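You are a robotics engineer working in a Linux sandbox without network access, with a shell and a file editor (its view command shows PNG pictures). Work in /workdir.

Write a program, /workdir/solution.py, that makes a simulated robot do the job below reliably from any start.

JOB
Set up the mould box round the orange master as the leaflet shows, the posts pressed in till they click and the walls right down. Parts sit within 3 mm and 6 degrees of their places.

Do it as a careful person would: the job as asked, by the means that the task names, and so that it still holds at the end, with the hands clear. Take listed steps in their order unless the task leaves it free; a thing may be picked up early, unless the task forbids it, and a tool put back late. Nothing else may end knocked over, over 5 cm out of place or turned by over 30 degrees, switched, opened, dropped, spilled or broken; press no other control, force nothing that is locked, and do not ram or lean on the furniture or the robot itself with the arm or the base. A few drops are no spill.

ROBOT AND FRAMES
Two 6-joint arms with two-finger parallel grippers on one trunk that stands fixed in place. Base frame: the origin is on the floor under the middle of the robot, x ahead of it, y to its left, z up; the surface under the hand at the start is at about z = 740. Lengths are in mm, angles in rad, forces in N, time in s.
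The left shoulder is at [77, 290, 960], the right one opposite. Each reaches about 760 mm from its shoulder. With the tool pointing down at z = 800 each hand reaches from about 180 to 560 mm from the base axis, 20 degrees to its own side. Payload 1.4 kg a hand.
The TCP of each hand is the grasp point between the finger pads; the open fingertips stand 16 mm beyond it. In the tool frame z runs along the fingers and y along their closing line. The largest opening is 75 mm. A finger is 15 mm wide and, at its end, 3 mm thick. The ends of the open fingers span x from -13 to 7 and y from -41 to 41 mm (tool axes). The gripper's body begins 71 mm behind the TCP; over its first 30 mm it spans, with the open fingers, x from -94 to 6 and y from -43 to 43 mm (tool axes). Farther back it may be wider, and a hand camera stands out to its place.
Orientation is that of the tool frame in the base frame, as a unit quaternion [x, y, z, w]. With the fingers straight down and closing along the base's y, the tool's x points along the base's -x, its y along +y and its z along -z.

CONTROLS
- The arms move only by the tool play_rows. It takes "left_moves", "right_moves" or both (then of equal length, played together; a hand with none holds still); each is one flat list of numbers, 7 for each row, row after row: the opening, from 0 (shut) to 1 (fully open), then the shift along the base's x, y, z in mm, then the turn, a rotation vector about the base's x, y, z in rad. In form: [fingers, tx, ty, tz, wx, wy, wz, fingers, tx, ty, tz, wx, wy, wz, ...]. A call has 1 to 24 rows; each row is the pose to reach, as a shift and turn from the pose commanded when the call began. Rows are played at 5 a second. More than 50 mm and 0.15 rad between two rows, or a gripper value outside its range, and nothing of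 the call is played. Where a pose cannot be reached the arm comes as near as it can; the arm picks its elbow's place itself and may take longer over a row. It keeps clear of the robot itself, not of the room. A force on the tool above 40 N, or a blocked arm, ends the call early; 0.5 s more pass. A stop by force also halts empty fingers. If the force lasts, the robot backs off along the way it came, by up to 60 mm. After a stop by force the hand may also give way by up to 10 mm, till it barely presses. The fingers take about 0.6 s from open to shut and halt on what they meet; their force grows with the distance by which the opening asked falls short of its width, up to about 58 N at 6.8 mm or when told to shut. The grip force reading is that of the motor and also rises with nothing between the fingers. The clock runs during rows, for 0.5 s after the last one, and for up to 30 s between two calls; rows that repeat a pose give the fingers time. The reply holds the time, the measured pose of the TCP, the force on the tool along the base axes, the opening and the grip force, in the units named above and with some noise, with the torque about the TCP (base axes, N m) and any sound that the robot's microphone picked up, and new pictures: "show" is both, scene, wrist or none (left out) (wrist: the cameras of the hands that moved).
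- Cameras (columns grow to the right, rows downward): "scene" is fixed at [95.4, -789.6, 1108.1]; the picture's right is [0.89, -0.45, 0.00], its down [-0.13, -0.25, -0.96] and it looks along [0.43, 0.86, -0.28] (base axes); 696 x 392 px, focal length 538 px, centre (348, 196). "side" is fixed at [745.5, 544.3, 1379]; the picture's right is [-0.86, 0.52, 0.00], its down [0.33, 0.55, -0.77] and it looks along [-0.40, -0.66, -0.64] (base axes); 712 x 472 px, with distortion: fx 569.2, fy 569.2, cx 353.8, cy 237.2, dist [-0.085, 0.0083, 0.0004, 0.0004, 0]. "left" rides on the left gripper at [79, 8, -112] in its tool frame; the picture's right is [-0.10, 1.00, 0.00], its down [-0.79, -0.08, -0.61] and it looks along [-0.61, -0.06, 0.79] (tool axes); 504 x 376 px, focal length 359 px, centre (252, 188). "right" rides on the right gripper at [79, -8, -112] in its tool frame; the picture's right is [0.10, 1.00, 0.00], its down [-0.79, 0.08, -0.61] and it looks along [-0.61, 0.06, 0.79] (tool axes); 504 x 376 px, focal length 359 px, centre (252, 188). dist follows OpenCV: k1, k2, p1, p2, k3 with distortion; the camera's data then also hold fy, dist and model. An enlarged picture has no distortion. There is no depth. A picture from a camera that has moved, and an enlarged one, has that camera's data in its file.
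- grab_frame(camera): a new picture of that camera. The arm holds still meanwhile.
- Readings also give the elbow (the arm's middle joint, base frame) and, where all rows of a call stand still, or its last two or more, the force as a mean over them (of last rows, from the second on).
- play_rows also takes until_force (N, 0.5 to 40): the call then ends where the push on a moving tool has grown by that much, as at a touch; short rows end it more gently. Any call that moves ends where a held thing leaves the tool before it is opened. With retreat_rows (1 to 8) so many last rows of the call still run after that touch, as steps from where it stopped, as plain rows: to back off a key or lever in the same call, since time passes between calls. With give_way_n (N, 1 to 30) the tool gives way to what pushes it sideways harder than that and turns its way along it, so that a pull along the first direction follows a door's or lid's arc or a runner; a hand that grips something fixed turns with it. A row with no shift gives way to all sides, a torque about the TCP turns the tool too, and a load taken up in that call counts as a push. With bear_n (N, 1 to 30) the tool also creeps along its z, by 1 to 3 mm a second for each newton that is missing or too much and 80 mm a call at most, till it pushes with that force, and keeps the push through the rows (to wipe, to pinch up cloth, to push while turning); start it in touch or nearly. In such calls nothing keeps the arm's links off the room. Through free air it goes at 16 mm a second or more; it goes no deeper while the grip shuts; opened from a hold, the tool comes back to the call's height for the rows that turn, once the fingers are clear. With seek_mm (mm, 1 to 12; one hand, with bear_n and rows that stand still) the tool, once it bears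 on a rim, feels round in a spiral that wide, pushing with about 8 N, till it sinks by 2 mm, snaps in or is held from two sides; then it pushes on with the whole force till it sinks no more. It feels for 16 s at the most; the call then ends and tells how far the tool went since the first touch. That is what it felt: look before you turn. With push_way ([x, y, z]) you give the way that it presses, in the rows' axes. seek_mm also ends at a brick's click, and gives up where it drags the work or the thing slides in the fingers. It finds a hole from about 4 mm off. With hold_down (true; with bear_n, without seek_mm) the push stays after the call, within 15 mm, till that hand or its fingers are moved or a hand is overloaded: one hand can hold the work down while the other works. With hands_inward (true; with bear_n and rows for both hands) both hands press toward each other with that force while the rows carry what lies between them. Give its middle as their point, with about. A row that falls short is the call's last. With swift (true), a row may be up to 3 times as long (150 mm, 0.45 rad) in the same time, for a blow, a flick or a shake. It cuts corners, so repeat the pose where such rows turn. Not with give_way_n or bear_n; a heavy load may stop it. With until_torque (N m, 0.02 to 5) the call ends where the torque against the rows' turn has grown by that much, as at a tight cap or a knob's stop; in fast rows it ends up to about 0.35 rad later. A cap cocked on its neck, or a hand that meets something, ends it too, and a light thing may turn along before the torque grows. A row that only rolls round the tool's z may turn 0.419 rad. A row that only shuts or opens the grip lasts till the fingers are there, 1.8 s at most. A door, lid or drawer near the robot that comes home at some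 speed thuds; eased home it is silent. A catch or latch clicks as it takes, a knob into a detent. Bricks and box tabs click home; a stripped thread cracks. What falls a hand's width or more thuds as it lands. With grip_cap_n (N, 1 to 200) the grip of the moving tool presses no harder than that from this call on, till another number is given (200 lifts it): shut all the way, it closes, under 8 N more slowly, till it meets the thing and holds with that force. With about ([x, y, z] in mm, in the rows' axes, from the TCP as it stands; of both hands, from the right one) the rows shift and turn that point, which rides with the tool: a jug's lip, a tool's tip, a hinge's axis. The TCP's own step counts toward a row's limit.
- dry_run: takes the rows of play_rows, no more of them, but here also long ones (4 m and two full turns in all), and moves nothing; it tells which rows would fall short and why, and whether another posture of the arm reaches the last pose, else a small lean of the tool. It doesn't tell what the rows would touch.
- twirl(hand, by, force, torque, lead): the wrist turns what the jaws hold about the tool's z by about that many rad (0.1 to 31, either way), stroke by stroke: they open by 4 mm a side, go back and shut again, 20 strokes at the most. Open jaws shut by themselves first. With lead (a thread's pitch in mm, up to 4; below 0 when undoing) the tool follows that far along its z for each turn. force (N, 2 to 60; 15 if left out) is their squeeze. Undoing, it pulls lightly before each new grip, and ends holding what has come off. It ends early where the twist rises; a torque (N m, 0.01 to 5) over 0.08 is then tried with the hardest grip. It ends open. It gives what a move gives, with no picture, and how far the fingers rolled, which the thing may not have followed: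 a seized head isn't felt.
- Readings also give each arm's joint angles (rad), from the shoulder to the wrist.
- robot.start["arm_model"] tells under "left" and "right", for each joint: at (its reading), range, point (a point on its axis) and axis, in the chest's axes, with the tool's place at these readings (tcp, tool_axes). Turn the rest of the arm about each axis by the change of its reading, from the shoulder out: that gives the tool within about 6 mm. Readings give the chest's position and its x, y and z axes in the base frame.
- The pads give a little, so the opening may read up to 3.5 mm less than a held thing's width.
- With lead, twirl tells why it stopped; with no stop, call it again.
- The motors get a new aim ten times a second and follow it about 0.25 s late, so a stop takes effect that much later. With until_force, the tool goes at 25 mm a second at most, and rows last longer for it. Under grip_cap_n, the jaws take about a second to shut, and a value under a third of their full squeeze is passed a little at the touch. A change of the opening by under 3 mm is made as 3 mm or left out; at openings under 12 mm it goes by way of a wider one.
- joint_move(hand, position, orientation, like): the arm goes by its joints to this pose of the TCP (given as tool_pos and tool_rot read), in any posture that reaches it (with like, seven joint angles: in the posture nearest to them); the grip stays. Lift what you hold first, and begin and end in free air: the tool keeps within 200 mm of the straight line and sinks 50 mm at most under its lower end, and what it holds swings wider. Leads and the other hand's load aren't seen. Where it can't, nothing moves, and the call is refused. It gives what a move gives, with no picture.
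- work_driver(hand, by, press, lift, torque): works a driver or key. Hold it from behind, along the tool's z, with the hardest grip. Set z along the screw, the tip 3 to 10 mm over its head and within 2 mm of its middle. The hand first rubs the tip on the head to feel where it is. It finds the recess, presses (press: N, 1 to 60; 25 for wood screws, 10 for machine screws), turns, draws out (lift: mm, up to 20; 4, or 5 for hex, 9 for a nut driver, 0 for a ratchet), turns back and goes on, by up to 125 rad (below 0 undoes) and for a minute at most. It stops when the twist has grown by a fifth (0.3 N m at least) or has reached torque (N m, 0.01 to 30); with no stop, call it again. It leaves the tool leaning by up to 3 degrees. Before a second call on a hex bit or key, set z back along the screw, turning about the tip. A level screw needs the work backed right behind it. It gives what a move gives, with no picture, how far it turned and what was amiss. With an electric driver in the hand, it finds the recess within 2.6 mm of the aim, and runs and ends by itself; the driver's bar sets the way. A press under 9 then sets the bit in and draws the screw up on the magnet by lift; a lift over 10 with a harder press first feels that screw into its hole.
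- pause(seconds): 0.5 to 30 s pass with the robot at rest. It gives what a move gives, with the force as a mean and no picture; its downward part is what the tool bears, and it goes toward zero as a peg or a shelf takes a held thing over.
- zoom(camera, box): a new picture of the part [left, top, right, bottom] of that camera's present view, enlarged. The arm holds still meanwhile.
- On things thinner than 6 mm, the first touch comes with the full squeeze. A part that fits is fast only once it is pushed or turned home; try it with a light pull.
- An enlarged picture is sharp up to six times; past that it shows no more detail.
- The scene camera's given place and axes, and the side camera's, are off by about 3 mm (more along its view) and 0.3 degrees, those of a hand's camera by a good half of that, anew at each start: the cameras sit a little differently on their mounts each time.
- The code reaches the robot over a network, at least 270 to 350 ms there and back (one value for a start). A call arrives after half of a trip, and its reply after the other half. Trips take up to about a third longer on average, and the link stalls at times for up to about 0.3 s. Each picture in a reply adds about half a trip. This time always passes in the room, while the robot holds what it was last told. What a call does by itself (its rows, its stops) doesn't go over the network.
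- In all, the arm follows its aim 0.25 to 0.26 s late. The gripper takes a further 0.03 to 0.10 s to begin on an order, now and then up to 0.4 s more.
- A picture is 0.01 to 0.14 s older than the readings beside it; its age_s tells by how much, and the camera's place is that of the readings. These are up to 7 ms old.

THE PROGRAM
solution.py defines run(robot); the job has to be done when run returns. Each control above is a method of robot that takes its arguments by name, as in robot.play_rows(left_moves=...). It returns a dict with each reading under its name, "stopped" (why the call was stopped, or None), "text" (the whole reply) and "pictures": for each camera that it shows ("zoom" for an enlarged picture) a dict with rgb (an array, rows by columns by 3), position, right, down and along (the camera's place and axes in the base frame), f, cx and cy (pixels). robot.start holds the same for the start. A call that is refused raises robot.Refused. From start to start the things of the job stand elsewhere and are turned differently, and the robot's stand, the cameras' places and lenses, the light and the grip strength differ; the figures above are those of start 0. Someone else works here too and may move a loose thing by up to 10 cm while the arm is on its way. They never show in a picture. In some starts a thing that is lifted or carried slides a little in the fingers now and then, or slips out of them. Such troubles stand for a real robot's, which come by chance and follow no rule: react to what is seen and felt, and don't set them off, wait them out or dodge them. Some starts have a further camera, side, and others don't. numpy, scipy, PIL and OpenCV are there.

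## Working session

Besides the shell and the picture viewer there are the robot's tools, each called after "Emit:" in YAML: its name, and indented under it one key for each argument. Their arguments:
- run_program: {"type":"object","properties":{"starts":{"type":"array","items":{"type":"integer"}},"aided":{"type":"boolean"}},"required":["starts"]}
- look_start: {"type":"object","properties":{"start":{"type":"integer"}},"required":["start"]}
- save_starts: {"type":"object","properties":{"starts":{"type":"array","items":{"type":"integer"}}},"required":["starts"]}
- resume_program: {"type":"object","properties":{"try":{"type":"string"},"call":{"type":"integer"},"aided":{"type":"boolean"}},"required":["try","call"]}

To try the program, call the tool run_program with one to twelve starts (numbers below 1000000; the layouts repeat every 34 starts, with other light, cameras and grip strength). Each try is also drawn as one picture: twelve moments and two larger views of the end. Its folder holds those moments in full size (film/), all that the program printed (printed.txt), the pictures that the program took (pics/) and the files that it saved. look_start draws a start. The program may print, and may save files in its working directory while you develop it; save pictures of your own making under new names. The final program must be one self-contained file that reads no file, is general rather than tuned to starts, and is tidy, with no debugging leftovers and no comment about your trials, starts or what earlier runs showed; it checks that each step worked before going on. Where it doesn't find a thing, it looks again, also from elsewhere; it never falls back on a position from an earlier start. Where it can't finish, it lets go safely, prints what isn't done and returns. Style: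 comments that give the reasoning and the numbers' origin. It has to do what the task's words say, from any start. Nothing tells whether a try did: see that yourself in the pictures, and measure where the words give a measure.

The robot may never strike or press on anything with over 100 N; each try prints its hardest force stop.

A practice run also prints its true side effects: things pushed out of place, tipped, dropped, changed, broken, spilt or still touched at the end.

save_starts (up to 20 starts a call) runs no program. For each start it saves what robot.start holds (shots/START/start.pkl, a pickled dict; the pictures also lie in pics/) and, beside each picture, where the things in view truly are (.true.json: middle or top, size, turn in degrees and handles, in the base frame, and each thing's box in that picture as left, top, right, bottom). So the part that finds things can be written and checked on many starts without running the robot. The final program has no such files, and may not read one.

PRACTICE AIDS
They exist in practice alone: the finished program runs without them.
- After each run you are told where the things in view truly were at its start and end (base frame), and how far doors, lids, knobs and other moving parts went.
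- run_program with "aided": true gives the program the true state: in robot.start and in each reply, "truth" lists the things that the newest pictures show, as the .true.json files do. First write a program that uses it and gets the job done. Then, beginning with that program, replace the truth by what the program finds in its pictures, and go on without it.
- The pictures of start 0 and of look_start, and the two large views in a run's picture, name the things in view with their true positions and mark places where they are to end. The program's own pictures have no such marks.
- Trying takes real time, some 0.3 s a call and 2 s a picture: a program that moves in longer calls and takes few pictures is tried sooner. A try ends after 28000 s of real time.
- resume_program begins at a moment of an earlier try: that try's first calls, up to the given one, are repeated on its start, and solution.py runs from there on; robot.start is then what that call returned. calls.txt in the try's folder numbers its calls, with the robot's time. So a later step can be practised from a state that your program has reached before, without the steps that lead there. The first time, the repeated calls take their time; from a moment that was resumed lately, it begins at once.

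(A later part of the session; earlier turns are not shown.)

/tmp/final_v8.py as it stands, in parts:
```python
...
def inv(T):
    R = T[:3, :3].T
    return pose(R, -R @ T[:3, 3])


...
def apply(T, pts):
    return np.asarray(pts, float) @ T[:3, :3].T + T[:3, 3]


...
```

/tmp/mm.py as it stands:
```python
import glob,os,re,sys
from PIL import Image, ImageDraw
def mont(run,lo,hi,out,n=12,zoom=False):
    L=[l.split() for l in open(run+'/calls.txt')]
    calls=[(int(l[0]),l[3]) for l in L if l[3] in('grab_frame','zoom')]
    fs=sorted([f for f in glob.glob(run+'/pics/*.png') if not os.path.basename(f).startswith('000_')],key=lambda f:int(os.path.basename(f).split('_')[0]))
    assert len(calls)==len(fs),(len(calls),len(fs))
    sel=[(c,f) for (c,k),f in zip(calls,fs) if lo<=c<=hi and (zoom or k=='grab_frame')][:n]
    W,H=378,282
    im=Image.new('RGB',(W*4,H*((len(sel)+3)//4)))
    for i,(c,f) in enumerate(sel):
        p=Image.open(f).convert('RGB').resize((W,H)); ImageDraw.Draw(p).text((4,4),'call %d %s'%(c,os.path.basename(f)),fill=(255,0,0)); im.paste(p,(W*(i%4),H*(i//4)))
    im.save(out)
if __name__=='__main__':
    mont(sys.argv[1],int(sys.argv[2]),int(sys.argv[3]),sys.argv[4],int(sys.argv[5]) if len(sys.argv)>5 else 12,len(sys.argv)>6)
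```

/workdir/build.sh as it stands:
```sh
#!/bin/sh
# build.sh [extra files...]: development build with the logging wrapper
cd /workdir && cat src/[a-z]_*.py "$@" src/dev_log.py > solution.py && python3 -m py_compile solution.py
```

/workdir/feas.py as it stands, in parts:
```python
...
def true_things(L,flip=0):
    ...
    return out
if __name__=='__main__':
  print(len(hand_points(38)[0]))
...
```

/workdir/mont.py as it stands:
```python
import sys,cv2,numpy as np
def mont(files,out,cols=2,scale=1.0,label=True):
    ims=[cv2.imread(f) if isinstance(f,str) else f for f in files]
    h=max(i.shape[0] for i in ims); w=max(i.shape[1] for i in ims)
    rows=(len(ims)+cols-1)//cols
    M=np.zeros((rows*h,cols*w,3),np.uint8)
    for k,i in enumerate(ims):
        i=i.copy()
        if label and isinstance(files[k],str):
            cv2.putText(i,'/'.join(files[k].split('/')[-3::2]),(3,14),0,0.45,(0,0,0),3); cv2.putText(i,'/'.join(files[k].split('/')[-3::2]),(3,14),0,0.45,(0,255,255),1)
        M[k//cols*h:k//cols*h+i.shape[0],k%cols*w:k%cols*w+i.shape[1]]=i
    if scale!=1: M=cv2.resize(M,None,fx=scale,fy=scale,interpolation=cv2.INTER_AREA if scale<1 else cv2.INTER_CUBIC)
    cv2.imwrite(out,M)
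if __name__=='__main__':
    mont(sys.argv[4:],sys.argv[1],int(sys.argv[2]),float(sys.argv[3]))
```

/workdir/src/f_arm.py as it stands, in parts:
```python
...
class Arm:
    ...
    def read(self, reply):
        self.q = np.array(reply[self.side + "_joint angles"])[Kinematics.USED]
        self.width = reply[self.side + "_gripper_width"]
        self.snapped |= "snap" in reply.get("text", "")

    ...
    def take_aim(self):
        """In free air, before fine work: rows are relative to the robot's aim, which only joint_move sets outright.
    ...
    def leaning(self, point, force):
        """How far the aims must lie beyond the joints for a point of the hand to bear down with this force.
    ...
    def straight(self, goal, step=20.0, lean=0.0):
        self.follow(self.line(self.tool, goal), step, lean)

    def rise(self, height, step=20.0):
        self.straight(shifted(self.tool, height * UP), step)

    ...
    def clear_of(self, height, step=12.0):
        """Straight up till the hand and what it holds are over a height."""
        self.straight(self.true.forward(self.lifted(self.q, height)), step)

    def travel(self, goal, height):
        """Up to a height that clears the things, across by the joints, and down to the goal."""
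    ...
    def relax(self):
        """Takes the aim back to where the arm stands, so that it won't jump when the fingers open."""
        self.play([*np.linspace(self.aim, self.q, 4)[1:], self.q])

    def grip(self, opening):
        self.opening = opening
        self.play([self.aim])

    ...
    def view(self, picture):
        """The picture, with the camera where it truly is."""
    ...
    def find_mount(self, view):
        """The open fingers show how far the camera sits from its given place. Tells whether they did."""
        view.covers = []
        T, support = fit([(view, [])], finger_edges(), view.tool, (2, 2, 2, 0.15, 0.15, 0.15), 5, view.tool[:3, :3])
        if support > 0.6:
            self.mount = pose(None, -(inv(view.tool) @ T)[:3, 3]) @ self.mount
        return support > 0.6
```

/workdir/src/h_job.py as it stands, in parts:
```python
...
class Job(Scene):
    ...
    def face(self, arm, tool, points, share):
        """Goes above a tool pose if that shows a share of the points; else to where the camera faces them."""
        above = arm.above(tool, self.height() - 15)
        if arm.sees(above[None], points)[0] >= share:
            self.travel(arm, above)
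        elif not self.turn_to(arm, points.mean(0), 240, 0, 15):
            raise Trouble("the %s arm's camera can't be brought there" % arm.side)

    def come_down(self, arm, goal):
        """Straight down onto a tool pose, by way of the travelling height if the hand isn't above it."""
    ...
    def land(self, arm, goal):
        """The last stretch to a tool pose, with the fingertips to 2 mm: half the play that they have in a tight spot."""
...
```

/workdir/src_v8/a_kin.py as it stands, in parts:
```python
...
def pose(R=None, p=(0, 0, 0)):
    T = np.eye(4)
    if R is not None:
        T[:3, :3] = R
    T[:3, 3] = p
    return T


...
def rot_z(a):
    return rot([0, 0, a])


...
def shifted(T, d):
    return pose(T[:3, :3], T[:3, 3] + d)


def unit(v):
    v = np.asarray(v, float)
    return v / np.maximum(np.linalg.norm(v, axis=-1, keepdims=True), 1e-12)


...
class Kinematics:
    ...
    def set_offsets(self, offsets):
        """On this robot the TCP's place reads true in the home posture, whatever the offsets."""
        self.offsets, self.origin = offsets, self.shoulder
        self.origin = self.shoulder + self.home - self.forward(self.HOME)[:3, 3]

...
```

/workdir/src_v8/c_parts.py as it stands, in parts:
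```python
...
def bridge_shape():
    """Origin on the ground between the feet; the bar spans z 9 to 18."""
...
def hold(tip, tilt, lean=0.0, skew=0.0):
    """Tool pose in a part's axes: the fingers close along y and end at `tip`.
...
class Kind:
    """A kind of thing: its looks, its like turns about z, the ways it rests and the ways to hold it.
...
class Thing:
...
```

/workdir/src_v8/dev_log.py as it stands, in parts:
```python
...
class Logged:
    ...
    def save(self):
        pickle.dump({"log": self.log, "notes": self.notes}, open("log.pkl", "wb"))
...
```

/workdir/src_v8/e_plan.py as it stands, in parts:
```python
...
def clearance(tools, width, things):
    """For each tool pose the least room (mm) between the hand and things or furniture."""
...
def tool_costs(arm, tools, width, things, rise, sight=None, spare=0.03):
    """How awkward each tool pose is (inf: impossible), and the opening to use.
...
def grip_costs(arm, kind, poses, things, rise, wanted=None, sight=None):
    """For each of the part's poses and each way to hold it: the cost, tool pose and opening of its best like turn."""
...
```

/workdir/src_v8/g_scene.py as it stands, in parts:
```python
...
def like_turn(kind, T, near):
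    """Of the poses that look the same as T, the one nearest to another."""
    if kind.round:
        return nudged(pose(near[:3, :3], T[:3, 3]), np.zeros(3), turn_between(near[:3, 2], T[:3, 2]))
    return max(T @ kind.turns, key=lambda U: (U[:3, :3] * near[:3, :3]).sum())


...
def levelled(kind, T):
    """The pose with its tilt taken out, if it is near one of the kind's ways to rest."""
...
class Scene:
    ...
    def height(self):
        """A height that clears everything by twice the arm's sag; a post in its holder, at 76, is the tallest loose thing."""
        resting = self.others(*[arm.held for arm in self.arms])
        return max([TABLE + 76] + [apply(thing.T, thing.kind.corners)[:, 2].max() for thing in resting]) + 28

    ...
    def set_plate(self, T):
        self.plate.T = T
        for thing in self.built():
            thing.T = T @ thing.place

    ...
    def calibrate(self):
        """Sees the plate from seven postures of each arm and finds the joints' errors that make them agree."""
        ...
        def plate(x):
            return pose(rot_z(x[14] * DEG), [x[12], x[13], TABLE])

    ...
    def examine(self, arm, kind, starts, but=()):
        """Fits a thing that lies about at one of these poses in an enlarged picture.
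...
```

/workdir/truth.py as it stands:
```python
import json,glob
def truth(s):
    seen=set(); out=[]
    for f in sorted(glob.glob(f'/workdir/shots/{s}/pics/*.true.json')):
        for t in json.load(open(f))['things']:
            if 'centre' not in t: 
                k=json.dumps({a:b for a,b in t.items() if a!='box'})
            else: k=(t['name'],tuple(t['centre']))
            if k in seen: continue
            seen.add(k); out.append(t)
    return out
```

```bash
cd /workdir && cat > solution.py <<'E'
import numpy as np
def show(tag, r):
    print(tag, [r.get("right_" + k) for k in ("tool_pos", "tool_rot", "gripper_width", "finger_force", "wrist_force", "joint angles")],
          [(t["centre"], t["yaw"], t["tilt"]) for t in r.get("truth") or [] if "bridge" in t["name"] or "box leaflet" in t["name"]])
def run(robot):
    show("start", robot.start); print(robot.start.get("text", "")[:300])
    r = robot.grab_frame(camera="right"); show("now", r)
    r = robot.grab_frame(camera="scene"); show("now", r)
E
```

```text
(no output)
```

Emit:
resume_program:
  try: "026_start187"
  call: 688
  aided: true

```text
start 187: the program ran to its end; ended at 1297 s after 2 calls; force stops 0; side effects: none; picture: runs/029_start187/film.png
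truly, at the start (base frame, mm): mould base plate middle [506.0, 110.0, 752.0], turned 180.0 degrees; fluted master model middle [608.0, 243.0, 756.0], turned 160.0 degrees; long white wall middle [391.0, -45.0, 774.0], turned -110.0 degrees; notched blue wall middle [436.0, -62.0, 774.0], turned -110.0 degrees; long white wall middle [481.0, -79.0, 774.0], turned -110.0 degrees; notched blue wall middle [526.0, -95.0, 774.0], turned -110.0 degrees; yellow bridge bar middle [662.0, 43.0, 749.0], turned 82.0 degrees; red pouring funnel middle [687.0, 462.0, 763.0], turned 97.0 degrees; slotted corner post middle [417.0, 337.0, 750.0], turned 17.0 degrees; slotted corner post middle [385.0, 268.0, 750.0], turned 66.0 degrees; slotted corner post middle [495.0, 389.0, 750.0], turned 87.0 degrees; slotted corner post middle [528.0, 264.0, 783.0], turned -90.0 degrees; post holder middle [502.0, 290.0, 750.0], turned -90.0 degrees; wall holder middle [459.0, -70.0, 750.0], turned -110.0 degrees; funnel holder middle [616.0, 355.0, 752.0], turned -90.0 degrees; small orange stud middle [491.0, -278.0, 760.0], turned -90.0 degrees
truly, at the end (base frame, mm): mould base plate middle [506.0, 110.0, 752.0], turned 180.0 degrees; fluted master model middle [506.0, 110.0, 772.0], turned 160.0 degrees; long white wall middle [507.0, 152.0, 782.0], turned 0.0 degrees; notched blue wall middle [451.0, 111.0, 782.0], turned -90.0 degrees; long white wall middle [505.0, 68.0, 782.0], turned 179.0 degrees; notched blue wall middle [561.0, 110.0, 782.0], turned -91.0 degrees; yellow bridge bar middle [708.0, 55.0, 749.0], turned 64.0 degrees; red pouring funnel middle [687.0, 462.0, 763.0], turned 97.0 degrees; slotted corner post middle [451.0, 153.0, 780.0], turned 90.0 degrees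; slotted corner post middle [561.0, 152.0, 780.0], turned 180.0 degrees; slotted corner post middle [451.0, 69.0, 780.0], turned 180.0 degrees; slotted corner post middle [561.0, 68.0, 780.0], turned -90.0 degrees; wall holder middle [460.0, -70.0, 750.0], turned -110.0 degrees; mould box leaflet middle [856.0, 103.0, 873.0], turned -88.0 degrees; yellow centre cover middle [629.0, -265.0, 745.0], turned -90.0 degrees; small orange stud middle [533.0, -278.0, 760.0], turned -90.0 degrees
start [[649.4, -13.3, 762.8], [-0.301, 0.871, 0.116, 0.37], 0.0, 44.5, [-1.4, -0.3, 1.0], [0.428, 1.295, 0.0, 0.794, 0.267, 1.422, -0.176]] [([708.0, 55.0, 749.0], 64.0, 0), ([856.0, 103.0, 873.0], -88.0, 0)]
time: 1296.0
left_tool_pos: [287.1, 440.5, 959.5]
left_tool_rot: [-0.25, 0.968, -0.001, -0.003]
left_wrist_force: [1.8, 1.3, 0.3]
left_mean force: [2.0, 0.82, 0.62]
left_wrist_torque: [-0.03, 0.0, -0.01]
left_gripper_width: 74.9
left_finger_force: 0.1
left_joint angles: [-0.548, 0.155, 0.0, 1.74, 1.
now [None, None, None, None, None, None] [([708.0, 55.0, 749.0], 64.0, 0), ([856.0, 103.0, 873.0], -88.0, 0)]
now [None, None, None, None, None, None] [([708.0, 55.0, 749.0], 64.0, 0), ([856.0, 103.0, 873.0], -88.0, 0)]
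```

Emit:
resume_program:
  try: "026_start187"
  call: 689
  aided: true

```text
start 187: the program ran to its end; ended at 1299 s after 2 calls; force stops 0; side effects: none; picture: runs/030_start187/film.png
truly, at the start (base frame, mm): mould base plate middle [506.0, 110.0, 752.0], turned 180.0 degrees; fluted master model middle [608.0, 243.0, 756.0], turned 160.0 degrees; long white wall middle [391.0, -45.0, 774.0], turned -110.0 degrees; notched blue wall middle [436.0, -62.0, 774.0], turned -110.0 degrees; long white wall middle [481.0, -79.0, 774.0], turned -110.0 degrees; notched blue wall middle [526.0, -95.0, 774.0], turned -110.0 degrees; yellow bridge bar middle [662.0, 43.0, 749.0], turned 82.0 degrees; red pouring funnel middle [687.0, 462.0, 763.0], turned 97.0 degrees; slotted corner post middle [417.0, 337.0, 750.0], turned 17.0 degrees; slotted corner post middle [385.0, 268.0, 750.0], turned 66.0 degrees; slotted corner post middle [495.0, 389.0, 750.0], turned 87.0 degrees; slotted corner post middle [528.0, 264.0, 783.0], turned -90.0 degrees; post holder middle [502.0, 290.0, 750.0], turned -90.0 degrees; wall holder middle [459.0, -70.0, 750.0], turned -110.0 degrees; funnel holder middle [616.0, 355.0, 752.0], turned -90.0 degrees; small orange stud middle [491.0, -278.0, 760.0], turned -90.0 degrees
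truly, at the end (base frame, mm): mould base plate middle [506.0, 110.0, 752.0], turned 180.0 degrees; fluted master model middle [506.0, 110.0, 772.0], turned 160.0 degrees; long white wall middle [507.0, 152.0, 782.0], turned 0.0 degrees; notched blue wall middle [451.0, 111.0, 782.0], turned -90.0 degrees; long white wall middle [505.0, 68.0, 782.0], turned 179.0 degrees; notched blue wall middle [561.0, 110.0, 782.0], turned -91.0 degrees; yellow bridge bar middle [708.0, 55.0, 749.0], turned 64.0 degrees; red pouring funnel middle [687.0, 462.0, 763.0], turned 97.0 degrees; slotted corner post middle [451.0, 153.0, 780.0], turned 90.0 degrees; slotted corner post middle [561.0, 152.0, 780.0], turned 180.0 degrees; slotted corner post middle [451.0, 69.0, 780.0], turned 180.0 degrees; slotted corner post middle [561.0, 68.0, 780.0], turned -90.0 degrees; wall holder middle [460.0, -70.0, 750.0], turned -110.0 degrees; mould box leaflet middle [856.0, 103.0, 873.0], turned -88.0 degrees; yellow centre cover middle [629.0, -265.0, 745.0], turned -90.0 degrees; small orange stud middle [533.0, -278.0, 760.0], turned -90.0 degrees
start [[649.3, -13.1, 762.7], [-0.3, 0.871, 0.115, 0.37], 7.9, 0.0, [0.1, 0.3, 0.9], [0.428, 1.295, 0.0, 0.794, 0.267, 1.424, -0.176]] [([708.0, 55.0, 749.0], 64.0, 0), ([856.0, 103.0, 873.0], -88.0, 0)]
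time: 1297.3
left_tool_pos: [287.0, 440.5, 959.5]
left_tool_rot: [-0.251, 0.968, -0.001, -0.003]
left_wrist_force: [1.8, 1.3, 0.3]
left_mean force: [1.93, 0.81, 0.61]
left_wrist_torque: [-0.03, 0.0, -0.01]
left_gripper_width: 74.9
left_finger_force: 0.1
left_joint angles: [-0.548, 0.155, 0.0, 1.74, 
now [None, None, None, None, None, None] [([708.0, 55.0, 749.0], 64.0, 0), ([856.0, 103.0, 873.0], -88.0, 0)]
now [None, None, None, None, None, None] [([708.0, 55.0, 749.0], 64.0, 0), ([856.0, 103.0, 873.0], -88.0, 0)]
```

```bash
cd /workdir && cp /tmp/final_v8.py solution.py && cat > t67.py <<'E'
from dev import *
for run in sorted(glob.glob('runs/0[12]*_start*')):
    f=run+'/log.pkl'
    if not os.path.exists(f) or int(run[5:8])<16: continue
    D=pickle.load(open(f,'rb')); N=D['notes']; log=D['log']
    for k,n in enumerate(N):
        if n[1]=='take' and n[3]=='bridge':
            T,g=n[5],n[6]
            if T[2,2]<0.9: continue
            y=g[:3,1]; skew=np.degrees(np.arctan2(abs(y[0]),abs(y[1]))); tip=apply(g,[1,0,16])
            if skew<5 and abs(tip[0])<30: continue
            nxt=[m for m in N[k+1:k+40] if m[1] in('gripped','trouble','held')][:3]
            s=''
            for m in nxt:
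                if m[1]=='gripped': s+=' w=%.1f'%m[2]
                elif m[1]=='trouble': s+=' TROUBLE '+m[2][:30]
                elif 'slid' not in s: s+=' slid %.1f'%(apply(inv(m[6]),[1,0,16])[0]-apply(inv(m[5]),[1,0,16])[0]*1)+' tip %.0f'%abs(apply(inv(m[6]),[1,0,16])[0])
            print(run[5:],'L%d'%(int(run.split('start')[1])%34),n[2],T[:2,3].round(),'x %.0f z %.1f skew %.0f slant %.0f lean %.0f'%(abs(tip[0]),tip[2],skew,np.degrees(np.arccos(-g[2,2])),np.degrees(np.arcsin(abs(y[2])))),s)
E
python3 t67.py
```

```text
016_start82 L14 left [625. 168.] x 0 z 7.0 skew 30 slant 30 lean 0  w=25.3 slid 1.1 tip 2
016_start84 L16 right [648.  41.] x 50 z 7.0 skew 15 slant 42 lean 0  w=25.3 slid -0.6 tip 49 w=25.3
016_start85 L17 left [662.  45.] x 50 z 7.0 skew 42 slant 50 lean 0  w=25.2 slid -25.5 tip 74 TROUBLE the bridge lies otherwise than
016_start87 L19 right [ 587. -105.] x 0 z 7.0 skew 15 slant 15 lean 0  w=25.3 slid 4.0 tip 4
016_start89 L21 left [647. 219.] x 0 z 7.0 skew 30 slant 42 lean 0  w=25.5 slid 6.2 tip 7
016_start90 L22 left [641. 133.] x 0 z 7.0 skew 30 slant 42 lean 0  w=25.5 slid -3.6 tip 2
017_start70 L2 left [633. 118.] x 22 z 7.0 skew 30 slant 42 lean 0  w=25.2 slid 3.5 tip 26
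017_start80 L12 right [ 732. -242.] x 22 z 7.0 skew 15 slant 50 lean 0  w=25.0 slid -1.5 tip 23
017_start82 L14 left [625. 167.] x 0 z 7.0 skew 15 slant 42 lean 0  w=25.3 slid 1.8 tip 2
017_start89 L21 left [647. 219.] x 0 z 7.0 skew 30 slant 42 lean 0  w=25.5 slid 1.2 tip 1
017_start95 L27 right [ 653. -141.] x 22 z 7.0 skew 42 slant 42 lean 0  w=25.4 slid 1.9 tip 24
018_start64 L30 left [700. 201.] x 50 z 7.0 skew 42 slant 50 lean 0  w=25.8 slid -15.7 tip 66 w=25.2
018_start66 L32 right [683.  70.] x 50 z 7.0 skew 42 slant 50 lean 0  w=25.2 slid -17.0 tip 66 w=25.2
018_start67 L33 right [ 660. -184.] x 0 z 7.0 skew 42 slant 42 lean 0  w=25.2 slid 3.6 tip 5
018_start70 L2 left [633. 117.] x 22 z 7.0 skew 30 slant 42 lean 0  w=25.2 slid -0.8 tip 20
018_start82 L14 left [625. 167.] x 0 z 7.0 skew 15 slant 42 lean 0  w=25.3 slid 3.2 tip 2
019_start50 L16 right [649.  39.] x 50 z 7.0 skew 15 slant 42 lean 0  w=25.2 slid -4.4 tip 55 w=25.2
019_start66 L32 right [682.  71.] x 50 z 7.0 skew 42 slant 50 lean 0  w=25.2 slid 0.3 tip 49 TROUBLE the bridge lies otherwise than
019_start67 L33 right [ 660. -184.] x 22 z 7.0 skew 42 slant 42 lean 0  w=25.5 TROUBLE the bridge slipped out w=25.2
019_start70 L2 left [633. 118.] x 22 z 7.0 skew 30 slant 42 lean 0  w=25.2 slid 1.7 tip 27
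019_start77 L9 left [585. 133.] x 0 z 7.0 skew 30 slant 30 lean 0  w=25.5 slid -0.2 tip 1
019_start84 L16 right [648.  41.] x 50 z 7.0 skew 15 slant 42 lean 0  w=25.3 slid -4.1 tip 52 TROUBLE the bridge isn't under the han
019_start87 L19 right [ 587. -105.] x 0 z 7.0 skew 15 slant 15 lean 0  w=25.3 TROUBLE the bridge slipped out w=25.3
019_start87 L19 right [ 579. -105.] x 0 z 7.0 skew 15 slant 30 lean 0  w=25.3 slid 1.4 tip 2
020_start64 L30 left [699. 201.] x 50 z 7.0 skew 42 slant 50 lean 0  w=26.4 slid 1.0 tip 47 TROUBLE the bridge lies otherwise than
020_start66 L32 right [683.  70.] x 50 z 7.0 skew 42 slant 50 lean 0  w=25.5 slid 2.0 tip 48 TROUBLE the bridge lies otherwise than
020_start68 L0 right [613. -82.] x 22 z 7.0 skew 15 slant 42 lean 0  w=25.3 slid -1.7 tip 20
020_start71 L3 right [615. -17.] x 0 z 7.0 skew 15 slant 42 lean 0  w=25.3 slid 2.8 tip 3
020_start77 L9 left [585. 131.] x 0 z 7.0 skew 30 slant 30 lean 0  w=25.1 slid 1.4 tip 3
020_start79 L11 left [619.  90.] x 0 z 7.0 skew 30 slant 42 lean 0  w=25.3 slid -4.9 tip 6
020_start85 L17 left [661.  42.] x 50 z 7.0 skew 42 slant 50 lean 0  w=25.2 TROUBLE the bridge can't be set there  slid 0.9 tip 50
020_start87 L19 right [ 587. -105.] x 0 z 7.0 skew 15 slant 15 lean 0  w=25.5 slid 2.2 tip 2
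021_start114 L12 right [ 732. -242.] x 0 z 11.5 skew 15 slant 46 lean 10  w=25.9 slid -2.7 tip 1
021_start116 L14 left [625. 168.] x 0 z 11.5 skew 15 slant 37 lean 10  w=25.9 slid -3.0 tip 1
021_start118 L16 right [650.  38.] x 22 z 11.5 skew 15 slant 46 lean 10  w=25.2 slid -3.4 tip 24
021_start119 L17 left [660.  42.] x 22 z 11.5 skew 40 slant 46 lean 10  w=25.4 slid -9.6 tip 30
021_start123 L21 left [647. 221.] x 22 z 11.5 skew 15 slant 37 lean 10  w=25.8 slid -0.1 tip 24
021_start129 L27 right [ 653. -143.] x 0 z 11.5 skew 30 slant 46 lean 10  w=25.3 slid -7.1 tip 4
021_start131 L29 left [667. 161.] x 0 z 11.5 skew 30 slant 37 lean 10  w=25.7 slid -3.8 tip 2
021_start132 L30 left [699. 202.] x 22 z 11.5 skew 30 slant 46 lean 10  w=25.7 slid -2.9 tip 22
021_start134 L32 right [682.  70.] x 50 z 11.5 skew 30 slant 46 lean 10  w=25.2 slid -4.2 tip 55 TROUBLE the bridge isn't under the han
021_start135 L33 right [ 660. -183.] x 22 z 11.5 skew 48 slant 36 lean 0  w=25.2 slid 0.4 tip 21
022_start136 L0 right [613. -80.] x 22 z 7.0 skew 15 slant 42 lean 0  w=25.4 slid -2.9 tip 19
022_start138 L2 left [632. 117.] x 22 z 7.0 skew 30 slant 42 lean 0  TROUBLE the bridge isn't under the han TROUBLE the bridge isn't where it was w=25.2
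022_start139 L3 right [616. -17.] x 0 z 7.0 skew 15 slant 42 lean 0  w=25.4 slid 0.8 tip 0
022_start145 L9 left [585. 130.] x 0 z 11.5 skew 15 slant 36 lean 5  w=25.4 slid -3.3 tip 2
022_start147 L11 left [619.  89.] x 0 z 7.0 skew 30 slant 42 lean 0  w=25.5 slid -4.1 tip 3
023_start148 L12 right [ 732. -238.] x 22 z 7.0 skew 15 slant 49 lean 0  w=25.1 slid 0.4 tip 20
023_start150 L14 left [624. 166.] x 0 z 11.5 skew 15 slant 36 lean 5  w=25.2 slid -4.6 tip 3
023_start152 L16 right [648.  41.] x 22 z 11.5 skew 15 slant 45 lean 5  w=25.2 slid -1.4 tip 22
023_start153 L17 right [660.  40.] x 50 z 11.5 skew 40 slant 45 lean 0  w=24.8 slid -0.1 tip 51 TROUBLE the bridge lies otherwise than
023_start155 L19 right [ 586. -105.] x 0 z 7.0 skew 15 slant 15 lean 0  w=25.5 slid 2.0 tip 2
023_start157 L21 left [646. 220.] x 22 z 11.5 skew 15 slant 37 lean 10  w=25.9 slid 3.9 tip 27
024_start150 L14 left [625. 169.] x 0 z 11.5 skew 15 slant 36 lean 5  w=25.2 slid -0.8 tip 0
024_start163 L27 right [ 653. -143.] x 0 z 11.5 skew 40 slant 45 lean 0  w=25.1 TROUBLE the bridge slipped out w=25.3
024_start165 L29 left [667. 160.] x 0 z 7.0 skew 30 slant 49 lean 0  w=25.2 slid 0.1 tip 1
024_start166 L30 left [699. 201.] x 50 z 11.5 skew 40 slant 45 lean 5  w=24.8 slid -0.6 tip 51 w=25.2
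024_start168 L32 right [681.  71.] x 50 z 7.0 skew 40 slant 49 lean 0  w=25.6 slid -0.9 tip 52 TROUBLE the bridge lies otherwise than
```

```bash
cd /workdir && cat > t68.py <<'E'
from feas import *
import dev
def grips(xs):
    G=[];I=[]
    for tilt, z in ((0, 7), (15, 7), (30, 7), (42, 7), (49, 7), (-15, 7), (36, 11.5), (45, 11.5), (53, 11.5)):
        for x in xs:
            for skew in (0, -15, 15, -30, 30, -40, 40, -48, 48):
                for lean in ((0, 5, 10) if skew and z > 10 else (0,)):
                    G.append((hold([x, 0, z], tilt, lean * np.sign(skew), skew), round(26 / np.cos(skew * DEG) + 24 * abs(np.tan(skew * DEG))),
              abs(tilt) / 40 + abs(x) / 30 + abs(skew) / 5 + (lean + z - 7) / 3)); I.append((x,z,tilt,skew,lean))
    return G,np.array(I)
G,I=grips((0,-12,12,-22,22,-30,30,-37,37,-44,44,-50,50,-57,57))
B=Kind("bridge", bridge_shape(), "yellow", 2, [(LEVEL, 0)], G, 4, 2)
contact=np.abs(I[:,0])+13*np.tan(np.abs(I[:,3])*DEG)+10/np.cos(I[:,3]*DEG)
if __name__=='__main__':
  for s in (17,30,32,16,12,33,27,29):
    for seed in range(4):
        rng=np.random.default_rng(seed)
        for a in arms: a.true.set_offsets(rng.normal(size=6)*[0.6,0.4,0.5,1.5,1.5,2.5]*DEG)
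        things=true_things(truth(s)); plate=[t for t in things if t.kind is PLATE][0]; b=[t for t in things if t.kind is BRIDGE][0]
        others=[t for t in things if t.kind not in (POST,MASTER,WHITE,BLUE,BRIDGE)]+[Thing(k,plate.T@p) for k,ps in STEPS[:4] for p in ps]
        out=''
        for a in arms:
            c=grip_costs(a,B,[b.T],others,LIFT)[0][0]+B.costs
            for lim in (58,63,68,99):
                cc=np.where(contact<=lim,c,np.inf); k=cc.argmin()
                if np.isfinite(cc[k]): out+=' %s<%d:%.0f%s'%(a.side[0],lim,cc[k],tuple(int(abs(v)) for v in I[k]))
        print(s,out.replace(', ',','))
E
python3 t68.py
```

```text
17  l<58:14(30,7,49,40,0) l<63:14(30,7,49,40,0) l<68:14(30,7,49,40,0) l<99:14(30,7,49,40,0) r<99:18(57,11,45,40,5)
17  l<58:18(30,11,53,40,0) l<63:18(30,11,53,40,0) l<68:18(30,11,53,40,0) l<99:16(44,7,49,48,0) r<58:18(30,11,45,40,5) r<63:16(37,11,45,40,5) r<68:14(44,11,45,40,0) r<99:14(57,11,45,40,0)
17  l<58:19(30,11,53,40,0) l<63:19(30,11,53,40,0) l<68:19(30,11,53,40,0) l<99:16(44,7,49,48,0) r<58:22(37,11,45,30,10) r<63:17(37,11,45,40,5) r<68:16(44,11,45,40,5) r<99:14(57,11,45,40,0)
17  l<58:15(30,7,49,40,0) l<63:15(37,7,49,40,0) l<68:15(37,7,49,40,0) l<99:15(37,7,49,40,0) r<58:10(44,7,49,15,0) r<63:10(44,7,49,15,0) r<68:9(50,7,49,15,0) r<99:9(57,7,49,15,0)
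30  l<58:14(0,7,49,48,0) l<63:14(0,7,49,48,0) l<68:14(0,7,49,48,0) l<99:14(0,7,49,48,0)
30  l<58:16(0,7,49,48,0) l<63:16(0,7,49,48,0) l<68:16(0,7,49,48,0) l<99:16(0,7,49,48,0)
30  l<58:19(0,11,53,48,0) l<63:19(0,11,53,48,0) l<68:19(0,11,53,48,0) l<99:19(0,11,53,48,0)
30  l<58:14(0,7,49,48,0) l<63:14(0,7,49,48,0) l<68:14(0,7,49,48,0) l<99:14(0,7,49,48,0)
32  l<99:37(57,11,45,48,10) r<99:19(57,11,53,40,0)
32  r<68:18(44,11,53,40,0) r<99:14(57,7,49,40,0)
32  r<68:18(44,11,53,40,0) r<99:14(57,7,49,40,0)
32  r<58:19(37,11,45,30,10) r<63:19(37,11,45,30,10) r<68:12(50,11,45,15,5) r<99:10(57,11,45,15,0)
16  l<58:15(0,7,49,48,0) l<63:15(0,7,49,48,0) l<68:15(0,7,49,48,0) l<99:15(0,7,49,48,0) r<58:11(44,11,45,15,5) r<63:11(44,11,45,15,5) r<68:10(50,11,45,15,0) r<99:9(57,11,45,15,0)
16  l<58:18(22,7,49,48,0) l<63:17(30,7,49,48,0) l<68:17(37,7,49,48,0) l<99:17(37,7,49,48,0) r<58:9(44,11,45,15,0) r<63:9(44,11,45,15,0) r<68:8(50,7,42,15,0) r<99:8(57,7,42,15,0)
16  l<58:20(0,11,53,48,0) l<63:20(0,11,53,48,0) l<68:20(0,11,53,48,0) l<99:20(0,11,53,48,0) r<58:9(44,11,45,15,0) r<63:9(44,11,45,15,0) r<68:9(44,11,45,15,0) r<99:8(57,7,42,15,0)
16  l<58:16(22,7,49,48,0) l<63:16(22,7,49,48,0) l<68:16(22,7,49,48,0) l<99:16(22,7,49,48,0) r<58:6(44,11,45,0,0) r<63:6(50,11,45,0,0) r<68:5(57,7,42,0,0) r<99:5(57,7,42,0,0)
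12  r<58:11(30,7,49,30,0) r<63:11(30,7,49,30,0) r<68:11(30,7,49,30,0) r<99:10(57,7,49,15,0)
12  r<58:9(44,7,49,15,0) r<63:9(44,7,49,15,0) r<68:9(44,7,49,15,0) r<99:9(44,7,49,15,0)
12  r<58:10(44,7,49,15,0) r<63:10(44,7,49,15,0) r<68:9(50,7,49,15,0) r<99:9(57,7,49,15,0)
12  r<58:8(12,7,49,15,0) r<63:8(12,7,49,15,0) r<68:8(12,7,49,15,0) r<99:8(12,7,49,15,0)
33  r<58:13(12,7,49,40,0) r<63:13(12,7,49,40,0) r<68:13(12,7,49,40,0) r<99:13(12,7,49,40,0)
33  r<58:12(0,7,49,40,0) r<63:12(0,7,49,40,0) r<68:12(0,7,49,40,0) r<99:12(0,7,49,40,0)
33  r<58:13(0,7,49,40,0) r<63:13(0,7,49,40,0) r<68:13(0,7,49,40,0) r<99:13(0,7,49,40,0)
33  r<58:11(12,7,49,30,0) r<63:11(12,7,49,30,0) r<68:11(12,7,49,30,0) r<99:11(12,7,49,30,0)
27  r<58:14(0,11,45,48,0) r<63:14(0,11,45,48,0) r<68:14(0,11,45,48,0) r<99:14(0,11,45,48,0)
27  r<58:13(0,7,42,48,0) r<63:13(0,7,42,48,0) r<68:13(0,7,42,48,0) r<99:13(0,7,42,48,0)
27  r<58:14(0,11,45,48,0) r<63:14(0,11,45,48,0) r<68:14(0,11,45,48,0) r<99:14(0,11,45,48,0)
27  r<58:12(0,7,42,40,0) r<63:12(0,7,42,40,0) r<68:12(0,7,42,40,0) r<99:12(0,7,42,40,0)
29  l<58:10(0,7,49,30,0) l<63:10(0,7,49,30,0) l<68:10(0,7,49,30,0) l<99:10(0,7,49,30,0)
29  l<58:12(0,11,45,40,0) l<63:12(0,11,45,40,0) l<68:12(0,11,45,40,0) l<99:12(0,11,45,40,0)
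29  l<58:12(0,7,49,40,0) l<63:12(0,7,49,40,0) l<68:12(0,7,49,40,0) l<99:12(0,7,49,40,0)
29  l<58:11(0,7,49,30,0) l<63:11(0,7,49,30,0) l<68:11(0,7,49,30,0) l<99:11(0,7,49,30,0)
```

Emit:
save_starts:
  starts: [187]

```text
shots/187: start.pkl, pics/000_scene.true.json, pics/000_right.true.json, pics/000_left.true.json, pics/000_side.true.json
```

```bash
cd /workdir && cat exp9.py; echo ----; cat exp14.py; echo ----; sed -n 1,100p src/a_kin.py; cat ed.py
```

```text
WALL_LIMIT = 2200
MISHAPS = 6
----
WALL_LIMIT = 2600
MISHAPS = 10
# Drill: lets one white wall, one blue wall and one other part go on purpose, to practise finding and taking them again.
_build = Job.build_in
DRILL = {}
def _drop(arm, how):
    print("DRILL", arm.held.kind.name, how, apply(arm.part, arm.held.kind.middle).round(), len(arm.robot.log))
    arm.robot.note("drill", arm.held.kind.name, how)
    arm.grip(min(arm.width + 8, 75))
    arm.robot.pause(seconds=0.5)
    arm.grip(0.0)
    arm.play([arm.aim] * 2)
def build_in(self, arm, place):
    if not DRILL:
        rng = DRILL["rng"] = np.random.default_rng(int(abs(self.robot.start["left_tool_pos"][0] * 1000 + self.robot.start["right_tool_pos"][1] * 77)) + 5)
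        DRILL["todo"] = {(WHITE, rng.integers(1, 3)), (BLUE, rng.integers(1, 3)), [(POST, 2), (MASTER, 1), (BRIDGE, 1), (FUNNEL, 1)][rng.integers(4)]}
    rng, kind = DRILL["rng"], arm.held.kind
    key = kind, len(self.free_places(kind))
    if key in DRILL["todo"]:
        DRILL["todo"].remove(key)
        arm.rise(rng.uniform(2, 40)); _drop(arm, "lift")
    _build(self, arm, place)
Job.build_in = build_in
----
"""Builds the mould box in its leaflet's order: four posts, the master, white walls, blue walls, bridge, funnel.

The arms' readings are millimetres and degrees off, while the parts fit to within a millimetre. So the pictures
of the hands' cameras decide everything:

1. The base plate is seen from many postures, which gives each arm's joint errors.
2. The loose parts are found by their colours and by the edges of their shapes, each from two sides.
3. A planner picks the part, the arm and the hold for the next step. A part that no single hold can bring to its
   place is set down and taken anew, or passed from hand to hand.
4. Over its place, part and plate are measured in the same pictures, one of them taken from the side by the idle
   arm. The part is lined up, let in and pressed home; a post only counts once its click is heard.
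5. After a mishap (a part moved, slid or dropped) the program looks again and plans anew.

Lengths are in mm and forces in N. Poses are 4 x 4 matrices, in the base frame unless said otherwise.
"""
from contextlib import suppress
from functools import lru_cache
from itertools import islice, product

import numpy as np
import cv2
from scipy.linalg import block_diag
from scipy.optimize import least_squares
from scipy.spatial import ConvexHull
from scipy.spatial.transform import Rotation

UP = np.array([0.0, 0.0, 1.0])
DEG = np.pi / 180


# ---------------------------------------------------------------- poses (4 x 4, mm)

def pose(R=None, p=(0, 0, 0)):
    T = np.eye(4)
    if R is not None:
        T[:3, :3] = R
    T[:3, 3] = p
    return T


def inv(T):
    R = T[:3, :3].T
    return pose(R, -R @ T[:3, 3])


def rot(v):
    return cv2.Rodrigues(np.asarray(v, float))[0]


def rotvec(R):
    return Rotation.from_matrix(R).as_rotvec()


def rot_z(a):
    return rot([0, 0, a])


def apply(T, pts):
    return np.asarray(pts, float) @ T[:3, :3].T + T[:3, 3]


def shifted(T, d):
    return pose(T[:3, :3], T[:3, 3] + d)


def unit(v):
    v = np.asarray(v, float)
    return v / np.maximum(np.linalg.norm(v, axis=-1, keepdims=True), 1e-12)


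def turn_between(a, b):
    """The least turn that takes one direction to another."""
    return unit(np.cross(a, b) + 1e-9) * np.arccos(np.clip(a @ b, -1, 1))


def wrap(a, period=2 * np.pi):
    return (a + period / 2) % period - period / 2


def gap(A, B):
    """Shift and turn (base axes) that take pose A to pose B."""
    return B[:3, 3] - A[:3, 3], rotvec(B[:3, :3] @ A[:3, :3].T)


def nudged(T, shift, turn):
    return pose(rot(turn) @ T[:3, :3], T[:3, 3] + shift)


def between(A, B, s):
    shift, turn = gap(A, B)
    return nudged(A, s * shift, s * turn)


# ---------------------------------------------------------------- kinematics

class Kinematics:
    """Closed-form model of one arm: a swivel, three parallel pitch joints, wrist yaw and roll.

    The link lengths are those of robot.start["arm_model"], turned back to the straight posture.
    """
def sub(f,a,b,n=1):
    f='/workdir/src/'+f; s=open(f).read(); assert s.count(a)>=1,(f,a); open(f,'w').write(s.replace(a,b) if n==0 else s.replace(a,b,n))
def cut(f,a,b,new):
    """replace from the start of a up to the start of b"""
    f='/workdir/src/'+f; s=open(f).read(); i=s.index(a); j=s.index(b,i+1) if b else len(s); open(f,'w').write(s[:i]+new+s[j:])
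```

```bash
cd /workdir && cp -r src src_v8b && python3 - <<'E'
import pickle,base64,zlib
st=pickle.load(open('shots/187/start.pkl','rb'))
st={k:v for k,v in st.items() if k!='truth'}
st['pictures']={k:v for k,v in st['pictures'].items() if k in('left','right')}
open('exp_s187.py','w').write('import pickle,base64,zlib\nSTART=pickle.loads(zlib.decompress(base64.b64decode(%r)))\n'%base64.b64encode(zlib.compress(pickle.dumps(st))))
E
cat > exp15.py <<'E'
WALL_LIMIT = 900
def P(x,y,deg,z=TABLE): return pose(rot_z(deg*DEG),[x,y,z])
def tb(robot, cam="scene"):
    r = robot.grab_frame(camera=cam)
    return [(t["centre"], t["yaw"], t["tilt"]) for t in r.get("truth") or [] if "bridge" in t["name"]]
def resumed(robot):
    now = robot.start
    robot.start = START
    job = Job(robot)
    for arm in job.arms:
        arm.find_mount(arm.view(START["pictures"][arm.side])); arm.read(now); arm.aim = arm.q; arm.opening = arm.width; arm.far = 730
    plate = job.plate = Thing(PLATE, P(506,110,180))
    job.things = [plate, Thing(WALL_HOLDER,P(459,-70,-110)), Thing(POST_HOLDER,P(502,290,-90)), Thing(FUNNEL_HOLDER,P(616,355,-90)), Thing(FUNNEL,P(687,462,0))]
    for kind, places in STEPS[:4]:
        for pl in places:
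            t = Thing(kind, plate.T @ pl); t.place = pl; t.home = True; job.things.append(t)
    job.working = job.arms[1]; job.parked = job.arms[0]; job.wood[:] = True
    return job
def run(robot):
    job = resumed(robot); arm = job.arms[1]
    arm.clear_of(job.height())
    for force, heading in ((3, 0), (5, 0)):
        (c, yaw, _), = tb(robot, "right") or tb(robot)
        b = Thing(BRIDGE, P(c[0], c[1], yaw)); print("before", c, yaw)
        tip = min((apply(b.T, [x, 0, 18]) for x in (-54, 54)), key=lambda p: np.linalg.norm(p - arm.true.origin))
        az = np.arctan2(*(tip - arm.true.origin)[1::-1])
        for tilt in range(20, 66, 3):
            tool = pose(rot_z(az), tip) @ hold(np.zeros(3), tilt) @ pose(None, [-5.5, 0, 0])
            if arm.solve(tool)[1][0] > 0.05 and arm.solve(shifted(tool, 16 * UP))[1][0] > 0.05: break
        print("tilt", tilt, clearance(tool[None], 0, job.things))
        arm.opening = 75.0
        job.travel(arm, shifted(tool, 45 * UP)); arm.take_aim()
        T, sup = job.examine(arm, BRIDGE, [b.T]); print("seen", gap(b.T, T), sup)
        tool = like_turn(BRIDGE, levelled(BRIDGE, T), b.T) @ inv(b.T) @ tool
        arm.grip(0.0)
        job.land(arm, shifted(tool, 5 * UP))
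        point = apply(arm.tool, [6.5, 0, 16])
        arm.straight(tool, 6, arm.leaning(point, force)); print("pressed", gap(tool, arm.tool), tb(robot, "right"))
        pull = -30 * np.array([np.cos(az + heading), np.sin(az + heading), 0])
        if force == 3: pull = 30 * unit(np.cross(UP, b.T[:3, 0])) * -np.sign(np.cross(UP, b.T[:3, 0])[0])
        goal = shifted(tool, pull)
        arm.straight(goal, 6, arm.leaning(point, force)); print("pulled", pull, gap(goal, arm.tool), tb(robot, "right"))
        arm.relax(); arm.rise(40, 10); arm.grip(75.0)
        print("after", tb(robot, "right"))
E
./build.sh exp_s187.py exp15.py && python3 - <<'E'
s=open('/workdir/solution.py').read(); print(len(s))
E
```

```text
1144196
```

Emit:
resume_program:
  try: "026_start187"
  call: 689
  aided: true

```text
start 187: the program ran to its end; ended at 1354 s after 32 calls; force stops 0; side effects: none; picture: runs/032_start187/film.png
truly, at the start (base frame, mm): mould base plate middle [506.0, 110.0, 752.0], turned 180.0 degrees; fluted master model middle [608.0, 243.0, 756.0], turned 160.0 degrees; long white wall middle [391.0, -45.0, 774.0], turned -110.0 degrees; notched blue wall middle [436.0, -62.0, 774.0], turned -110.0 degrees; long white wall middle [481.0, -79.0, 774.0], turned -110.0 degrees; notched blue wall middle [526.0, -95.0, 774.0], turned -110.0 degrees; yellow bridge bar middle [662.0, 43.0, 749.0], turned 82.0 degrees; red pouring funnel middle [687.0, 462.0, 763.0], turned 97.0 degrees; slotted corner post middle [417.0, 337.0, 750.0], turned 17.0 degrees; slotted corner post middle [385.0, 268.0, 750.0], turned 66.0 degrees; slotted corner post middle [495.0, 389.0, 750.0], turned 87.0 degrees; slotted corner post middle [528.0, 264.0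, 783.0], turned -90.0 degrees; post holder middle [502.0, 290.0, 750.0], turned -90.0 degrees; wall holder middle [459.0, -70.0, 750.0], turned -110.0 degrees; funnel holder middle [616.0, 355.0, 752.0], turned -90.0 degrees; small orange stud middle [491.0, -278.0, 760.0], turned -90.0 degrees
truly, at the end (base frame, mm): mould base plate middle [506.0, 110.0, 752.0], turned 180.0 degrees; fluted master model middle [506.0, 110.0, 772.0], turned 160.0 degrees; long white wall middle [507.0, 152.0, 782.0], turned 0.0 degrees; notched blue wall middle [451.0, 111.0, 782.0], turned -90.0 degrees; long white wall middle [505.0, 68.0, 782.0], turned 179.0 degrees; notched blue wall middle [561.0, 110.0, 782.0], turned -91.0 degrees; yellow bridge bar middle [708.0, 55.0, 749.0], turned 64.0 degrees; red pouring funnel middle [687.0, 462.0, 763.0], turned 97.0 degrees; slotted corner post middle [451.0, 153.0, 780.0], turned 90.0 degrees; slotted corner post middle [561.0, 152.0, 780.0], turned 180.0 degrees; slotted corner post middle [451.0, 69.0, 780.0], turned 180.0 degrees; slotted corner post middle [561.0, 68.0, 780.0], turned -90.0 degrees; wall holder middle [460.0, -70.0, 750.0], turned -110.0 degrees; mould box leaflet middle [856.0, 103.0, 873.0], turned -88.0 degrees; yellow centre cover middle [629.0, -265.0, 745.0], turned -90.0 degrees; small orange stud middle [533.0, -278.0, 760.0], turned -90.0 degrees
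before [708.0, 55.0, 749.0] 64.0
tilt 53 [-6.74645996]
seen (array([ 0.39183767, -3.65522953, -1.39392195]), array([-0.01024856,  0.01496522,  0.06229973])) 0.24451718413304033
pressed (array([-3.04463216,  0.52565418, -5.56019513]), array([-0.00229693,  0.00783566,  0.00336797])) [([708.0, 55.0, 749.0], 64.0, 0)]
pulled [-26.96382139  13.1511344    0.        ] (array([ 0.21806631, -5.5897976 , -5.97833286]), array([-0.01050518,  0.00811122, -0.00616456])) [([708.0, 55.0, 749.0], 64.0, 0)]
after [([708.0, 55.0, 749.0], 64.0, 0)]
before [708.0, 55.0, 749.0] 64.0
tilt 53 [-6.74645996]
seen (array([-0.86298233,  0.29196709,  0.17154745]), array([ 0.00761856, -0.00364328, -0.02116467])) 0.06279384224997074
pressed (array([-2.49604796, -2.42175251, -7.20672667]), array([-0.00622463,  0.01307385, -0.00152748])) [([708.0, 55.0, 749.0], 64.0, 0)]
pulled [-26.9304233  -13.21939109  -0.        ] (array([-3.4846746 , -3.08794821, -9.17049925]), array([-0.00791677,  0.01646965, -0.00152796])) [([708.0, 55.0, 749.0], 64.0, 0)]
after [([708.0, 55.0, 749.0], 64.0, 0)]
cpu 0 s, wall 22 s, 32 calls {'play_rows': [19, 16.6], 'grab_frame': [8, 3.5], 'joint_move': [3, 0.9], 'zoom': [2, 0.8]}
```

```bash
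cd /workdir && python3 /tmp/mm.py runs/032_start187 0 2000 /tmp/m.png 12 z 2>&1 | tail -1; ls runs/032_start187/pics | grep png | tail -12; tail -33 runs/032_start187/calls.txt | head -3; python3 - <<'E'
import glob,os
from PIL import Image, ImageDraw
fs=sorted(glob.glob('/workdir/runs/032_start187/pics/*.png'),key=lambda f:int(os.path.basename(f).split('_')[0]))[-10:-4]
W,H=504,376
im=Image.new('RGB',(W*3,H*2))
for i,f in enumerate(fs):
    p=Image.open(f).convert('RGB').resize((W,H)); ImageDraw.Draw(p).text((4,4),os.path.basename(f),fill=(255,0,0)); im.paste(p,(W*(i%3),H*(i//3)))
im.save('/tmp/m.png')
E
```

```text
AssertionError: (329, 10)
754_right.png
759_zoom.png
763_right.png
765_right.png
769_right.png
770_right.png
773_zoom.png
777_right.png
780_right.png
784_right.png
689 1297.3 s play_rows
690 1301.0 s play_rows
691 1301.5 s grab_frame
```

View /tmp/m.png

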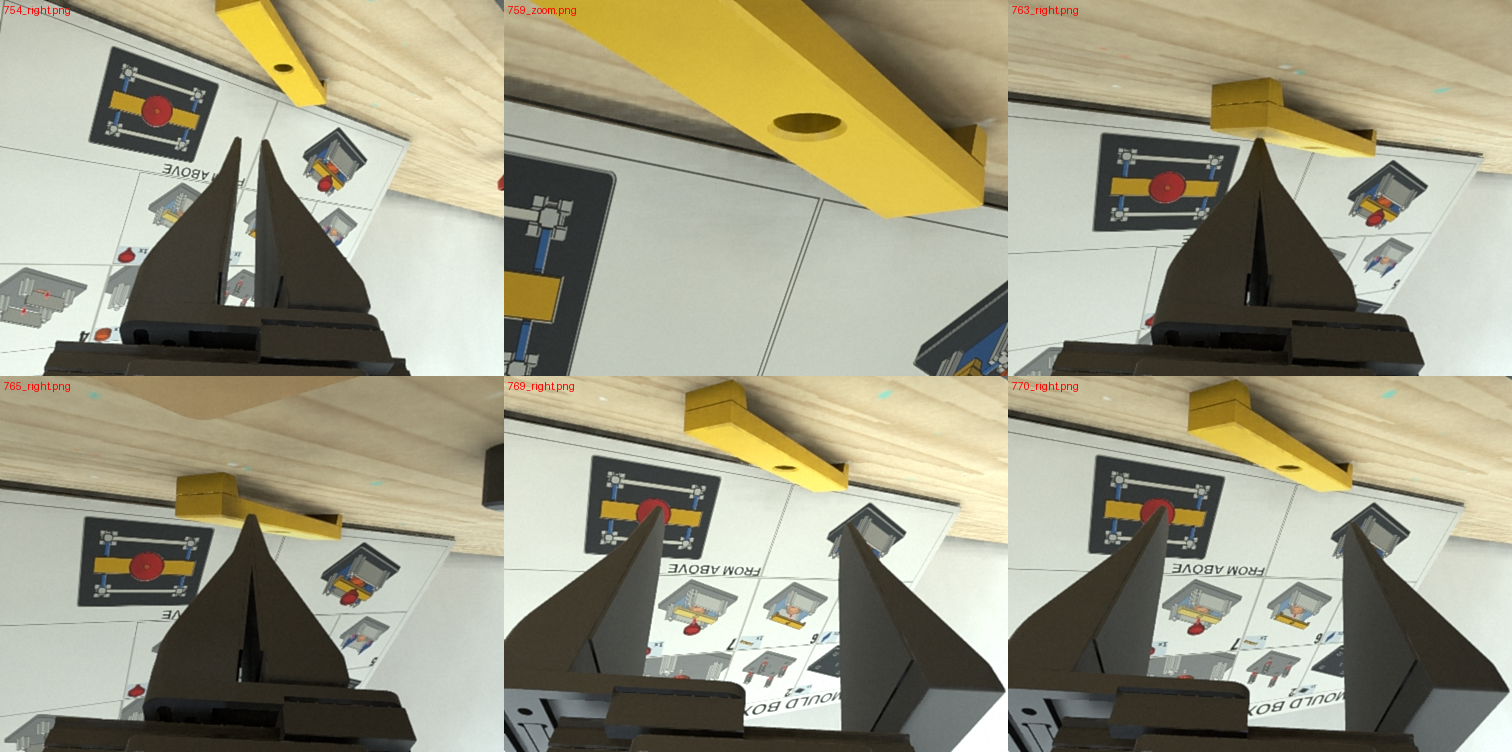

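```bash
cd /workdir && python3 - <<'E'
s=open('exp15.py').read()
s=s[:s.index('def run(robot):')]+'''def run(robot):
    job = resumed(robot); arm = job.arms[1]
    arm.clear_of(job.height())
    known = job.things; job.things = list(known); fm = Arm.find_mount; Arm.find_mount = lambda *a: True
    job.calibrate(); print(job.plate.T[:3, 3]); T = job.plate.T; job.things = known; job.plate = known[0]; job.set_plate(like_turn(PLATE, T, job.plate.T))
    for force, way in ((3, 0), (3, 1), (5, 2)):
        (c, yaw, _), = tb(robot, "right") or tb(robot) or [([708, 55], 64, 0)]
        b = Thing(BRIDGE, P(c[0], c[1], yaw)); print("before", c, yaw)
        tip = min((apply(b.T, [x, 0, 18]) for x in ((-54, 54) if way < 2 else (0,))), key=lambda p: np.linalg.norm(p - arm.true.origin))
        az = np.arctan2(*(tip - arm.true.origin)[1::-1])
        ways = [(t, h, r) for t in range(0, 66, 5) for h in (-20, -10, 0, 10, 20) for r in (0, -30, 30, -60, 60)]
        tools = np.array([pose(rot_z(az + h * DEG), tip) @ hold(np.zeros(3), t) @ pose(rot_z(r * DEG), [-4, 0, 0]) for t, h, r in ways])
        costs = tool_costs(arm, tools, 0, job.things, LIFT)[0] + np.array(ways)[:, 0] / 40
        tool = tools[costs.argmin()]; print("way", ways[costs.argmin()], costs.min())
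        arm.opening = 75.0
        job.face(arm, tool, apply(b.T, BRIDGE.corners), 0.9); arm.take_aim(); T0 = b.T
        job.spy(arm, b); print("seen", gap(T0, b.T))
        tool = b.T @ inv(T0) @ tool
        job.come_down(arm, shifted(tool, 25 * UP))
        T, sup = job.examine(arm, BRIDGE, [b.T]); print("seen", gap(b.T, T), sup)
        tool = like_turn(BRIDGE, levelled(BRIDGE, T), b.T) @ inv(b.T) @ tool
        arm.grip(0.0)
        job.land(arm, shifted(tool, 5 * UP))
        point = apply(arm.tool, [6.5, 0, 16])
        arm.straight(tool, 6, arm.leaning(point, force)); print("pressed", gap(tool, arm.tool), tb(robot, "right"))
        pull = -25 * np.array([np.cos(az), np.sin(az), 0])
        if way == 0: pull = 30 * unit(np.cross(UP, b.T[:3, 0])) * -np.sign(np.cross(UP, b.T[:3, 0])[0])
        goal = shifted(tool, pull)
        arm.straight(goal, 6, arm.leaning(point, force)); print("pulled", pull, gap(goal, arm.tool), tb(robot, "right"))
        arm.relax(); arm.rise(40, 10); arm.grip(75.0)
        print("after", tb(robot, "right"))
'''
open('exp15.py','w').write(s)
E
./build.sh exp_s187.py exp15.py
```

```text
(no output)
```

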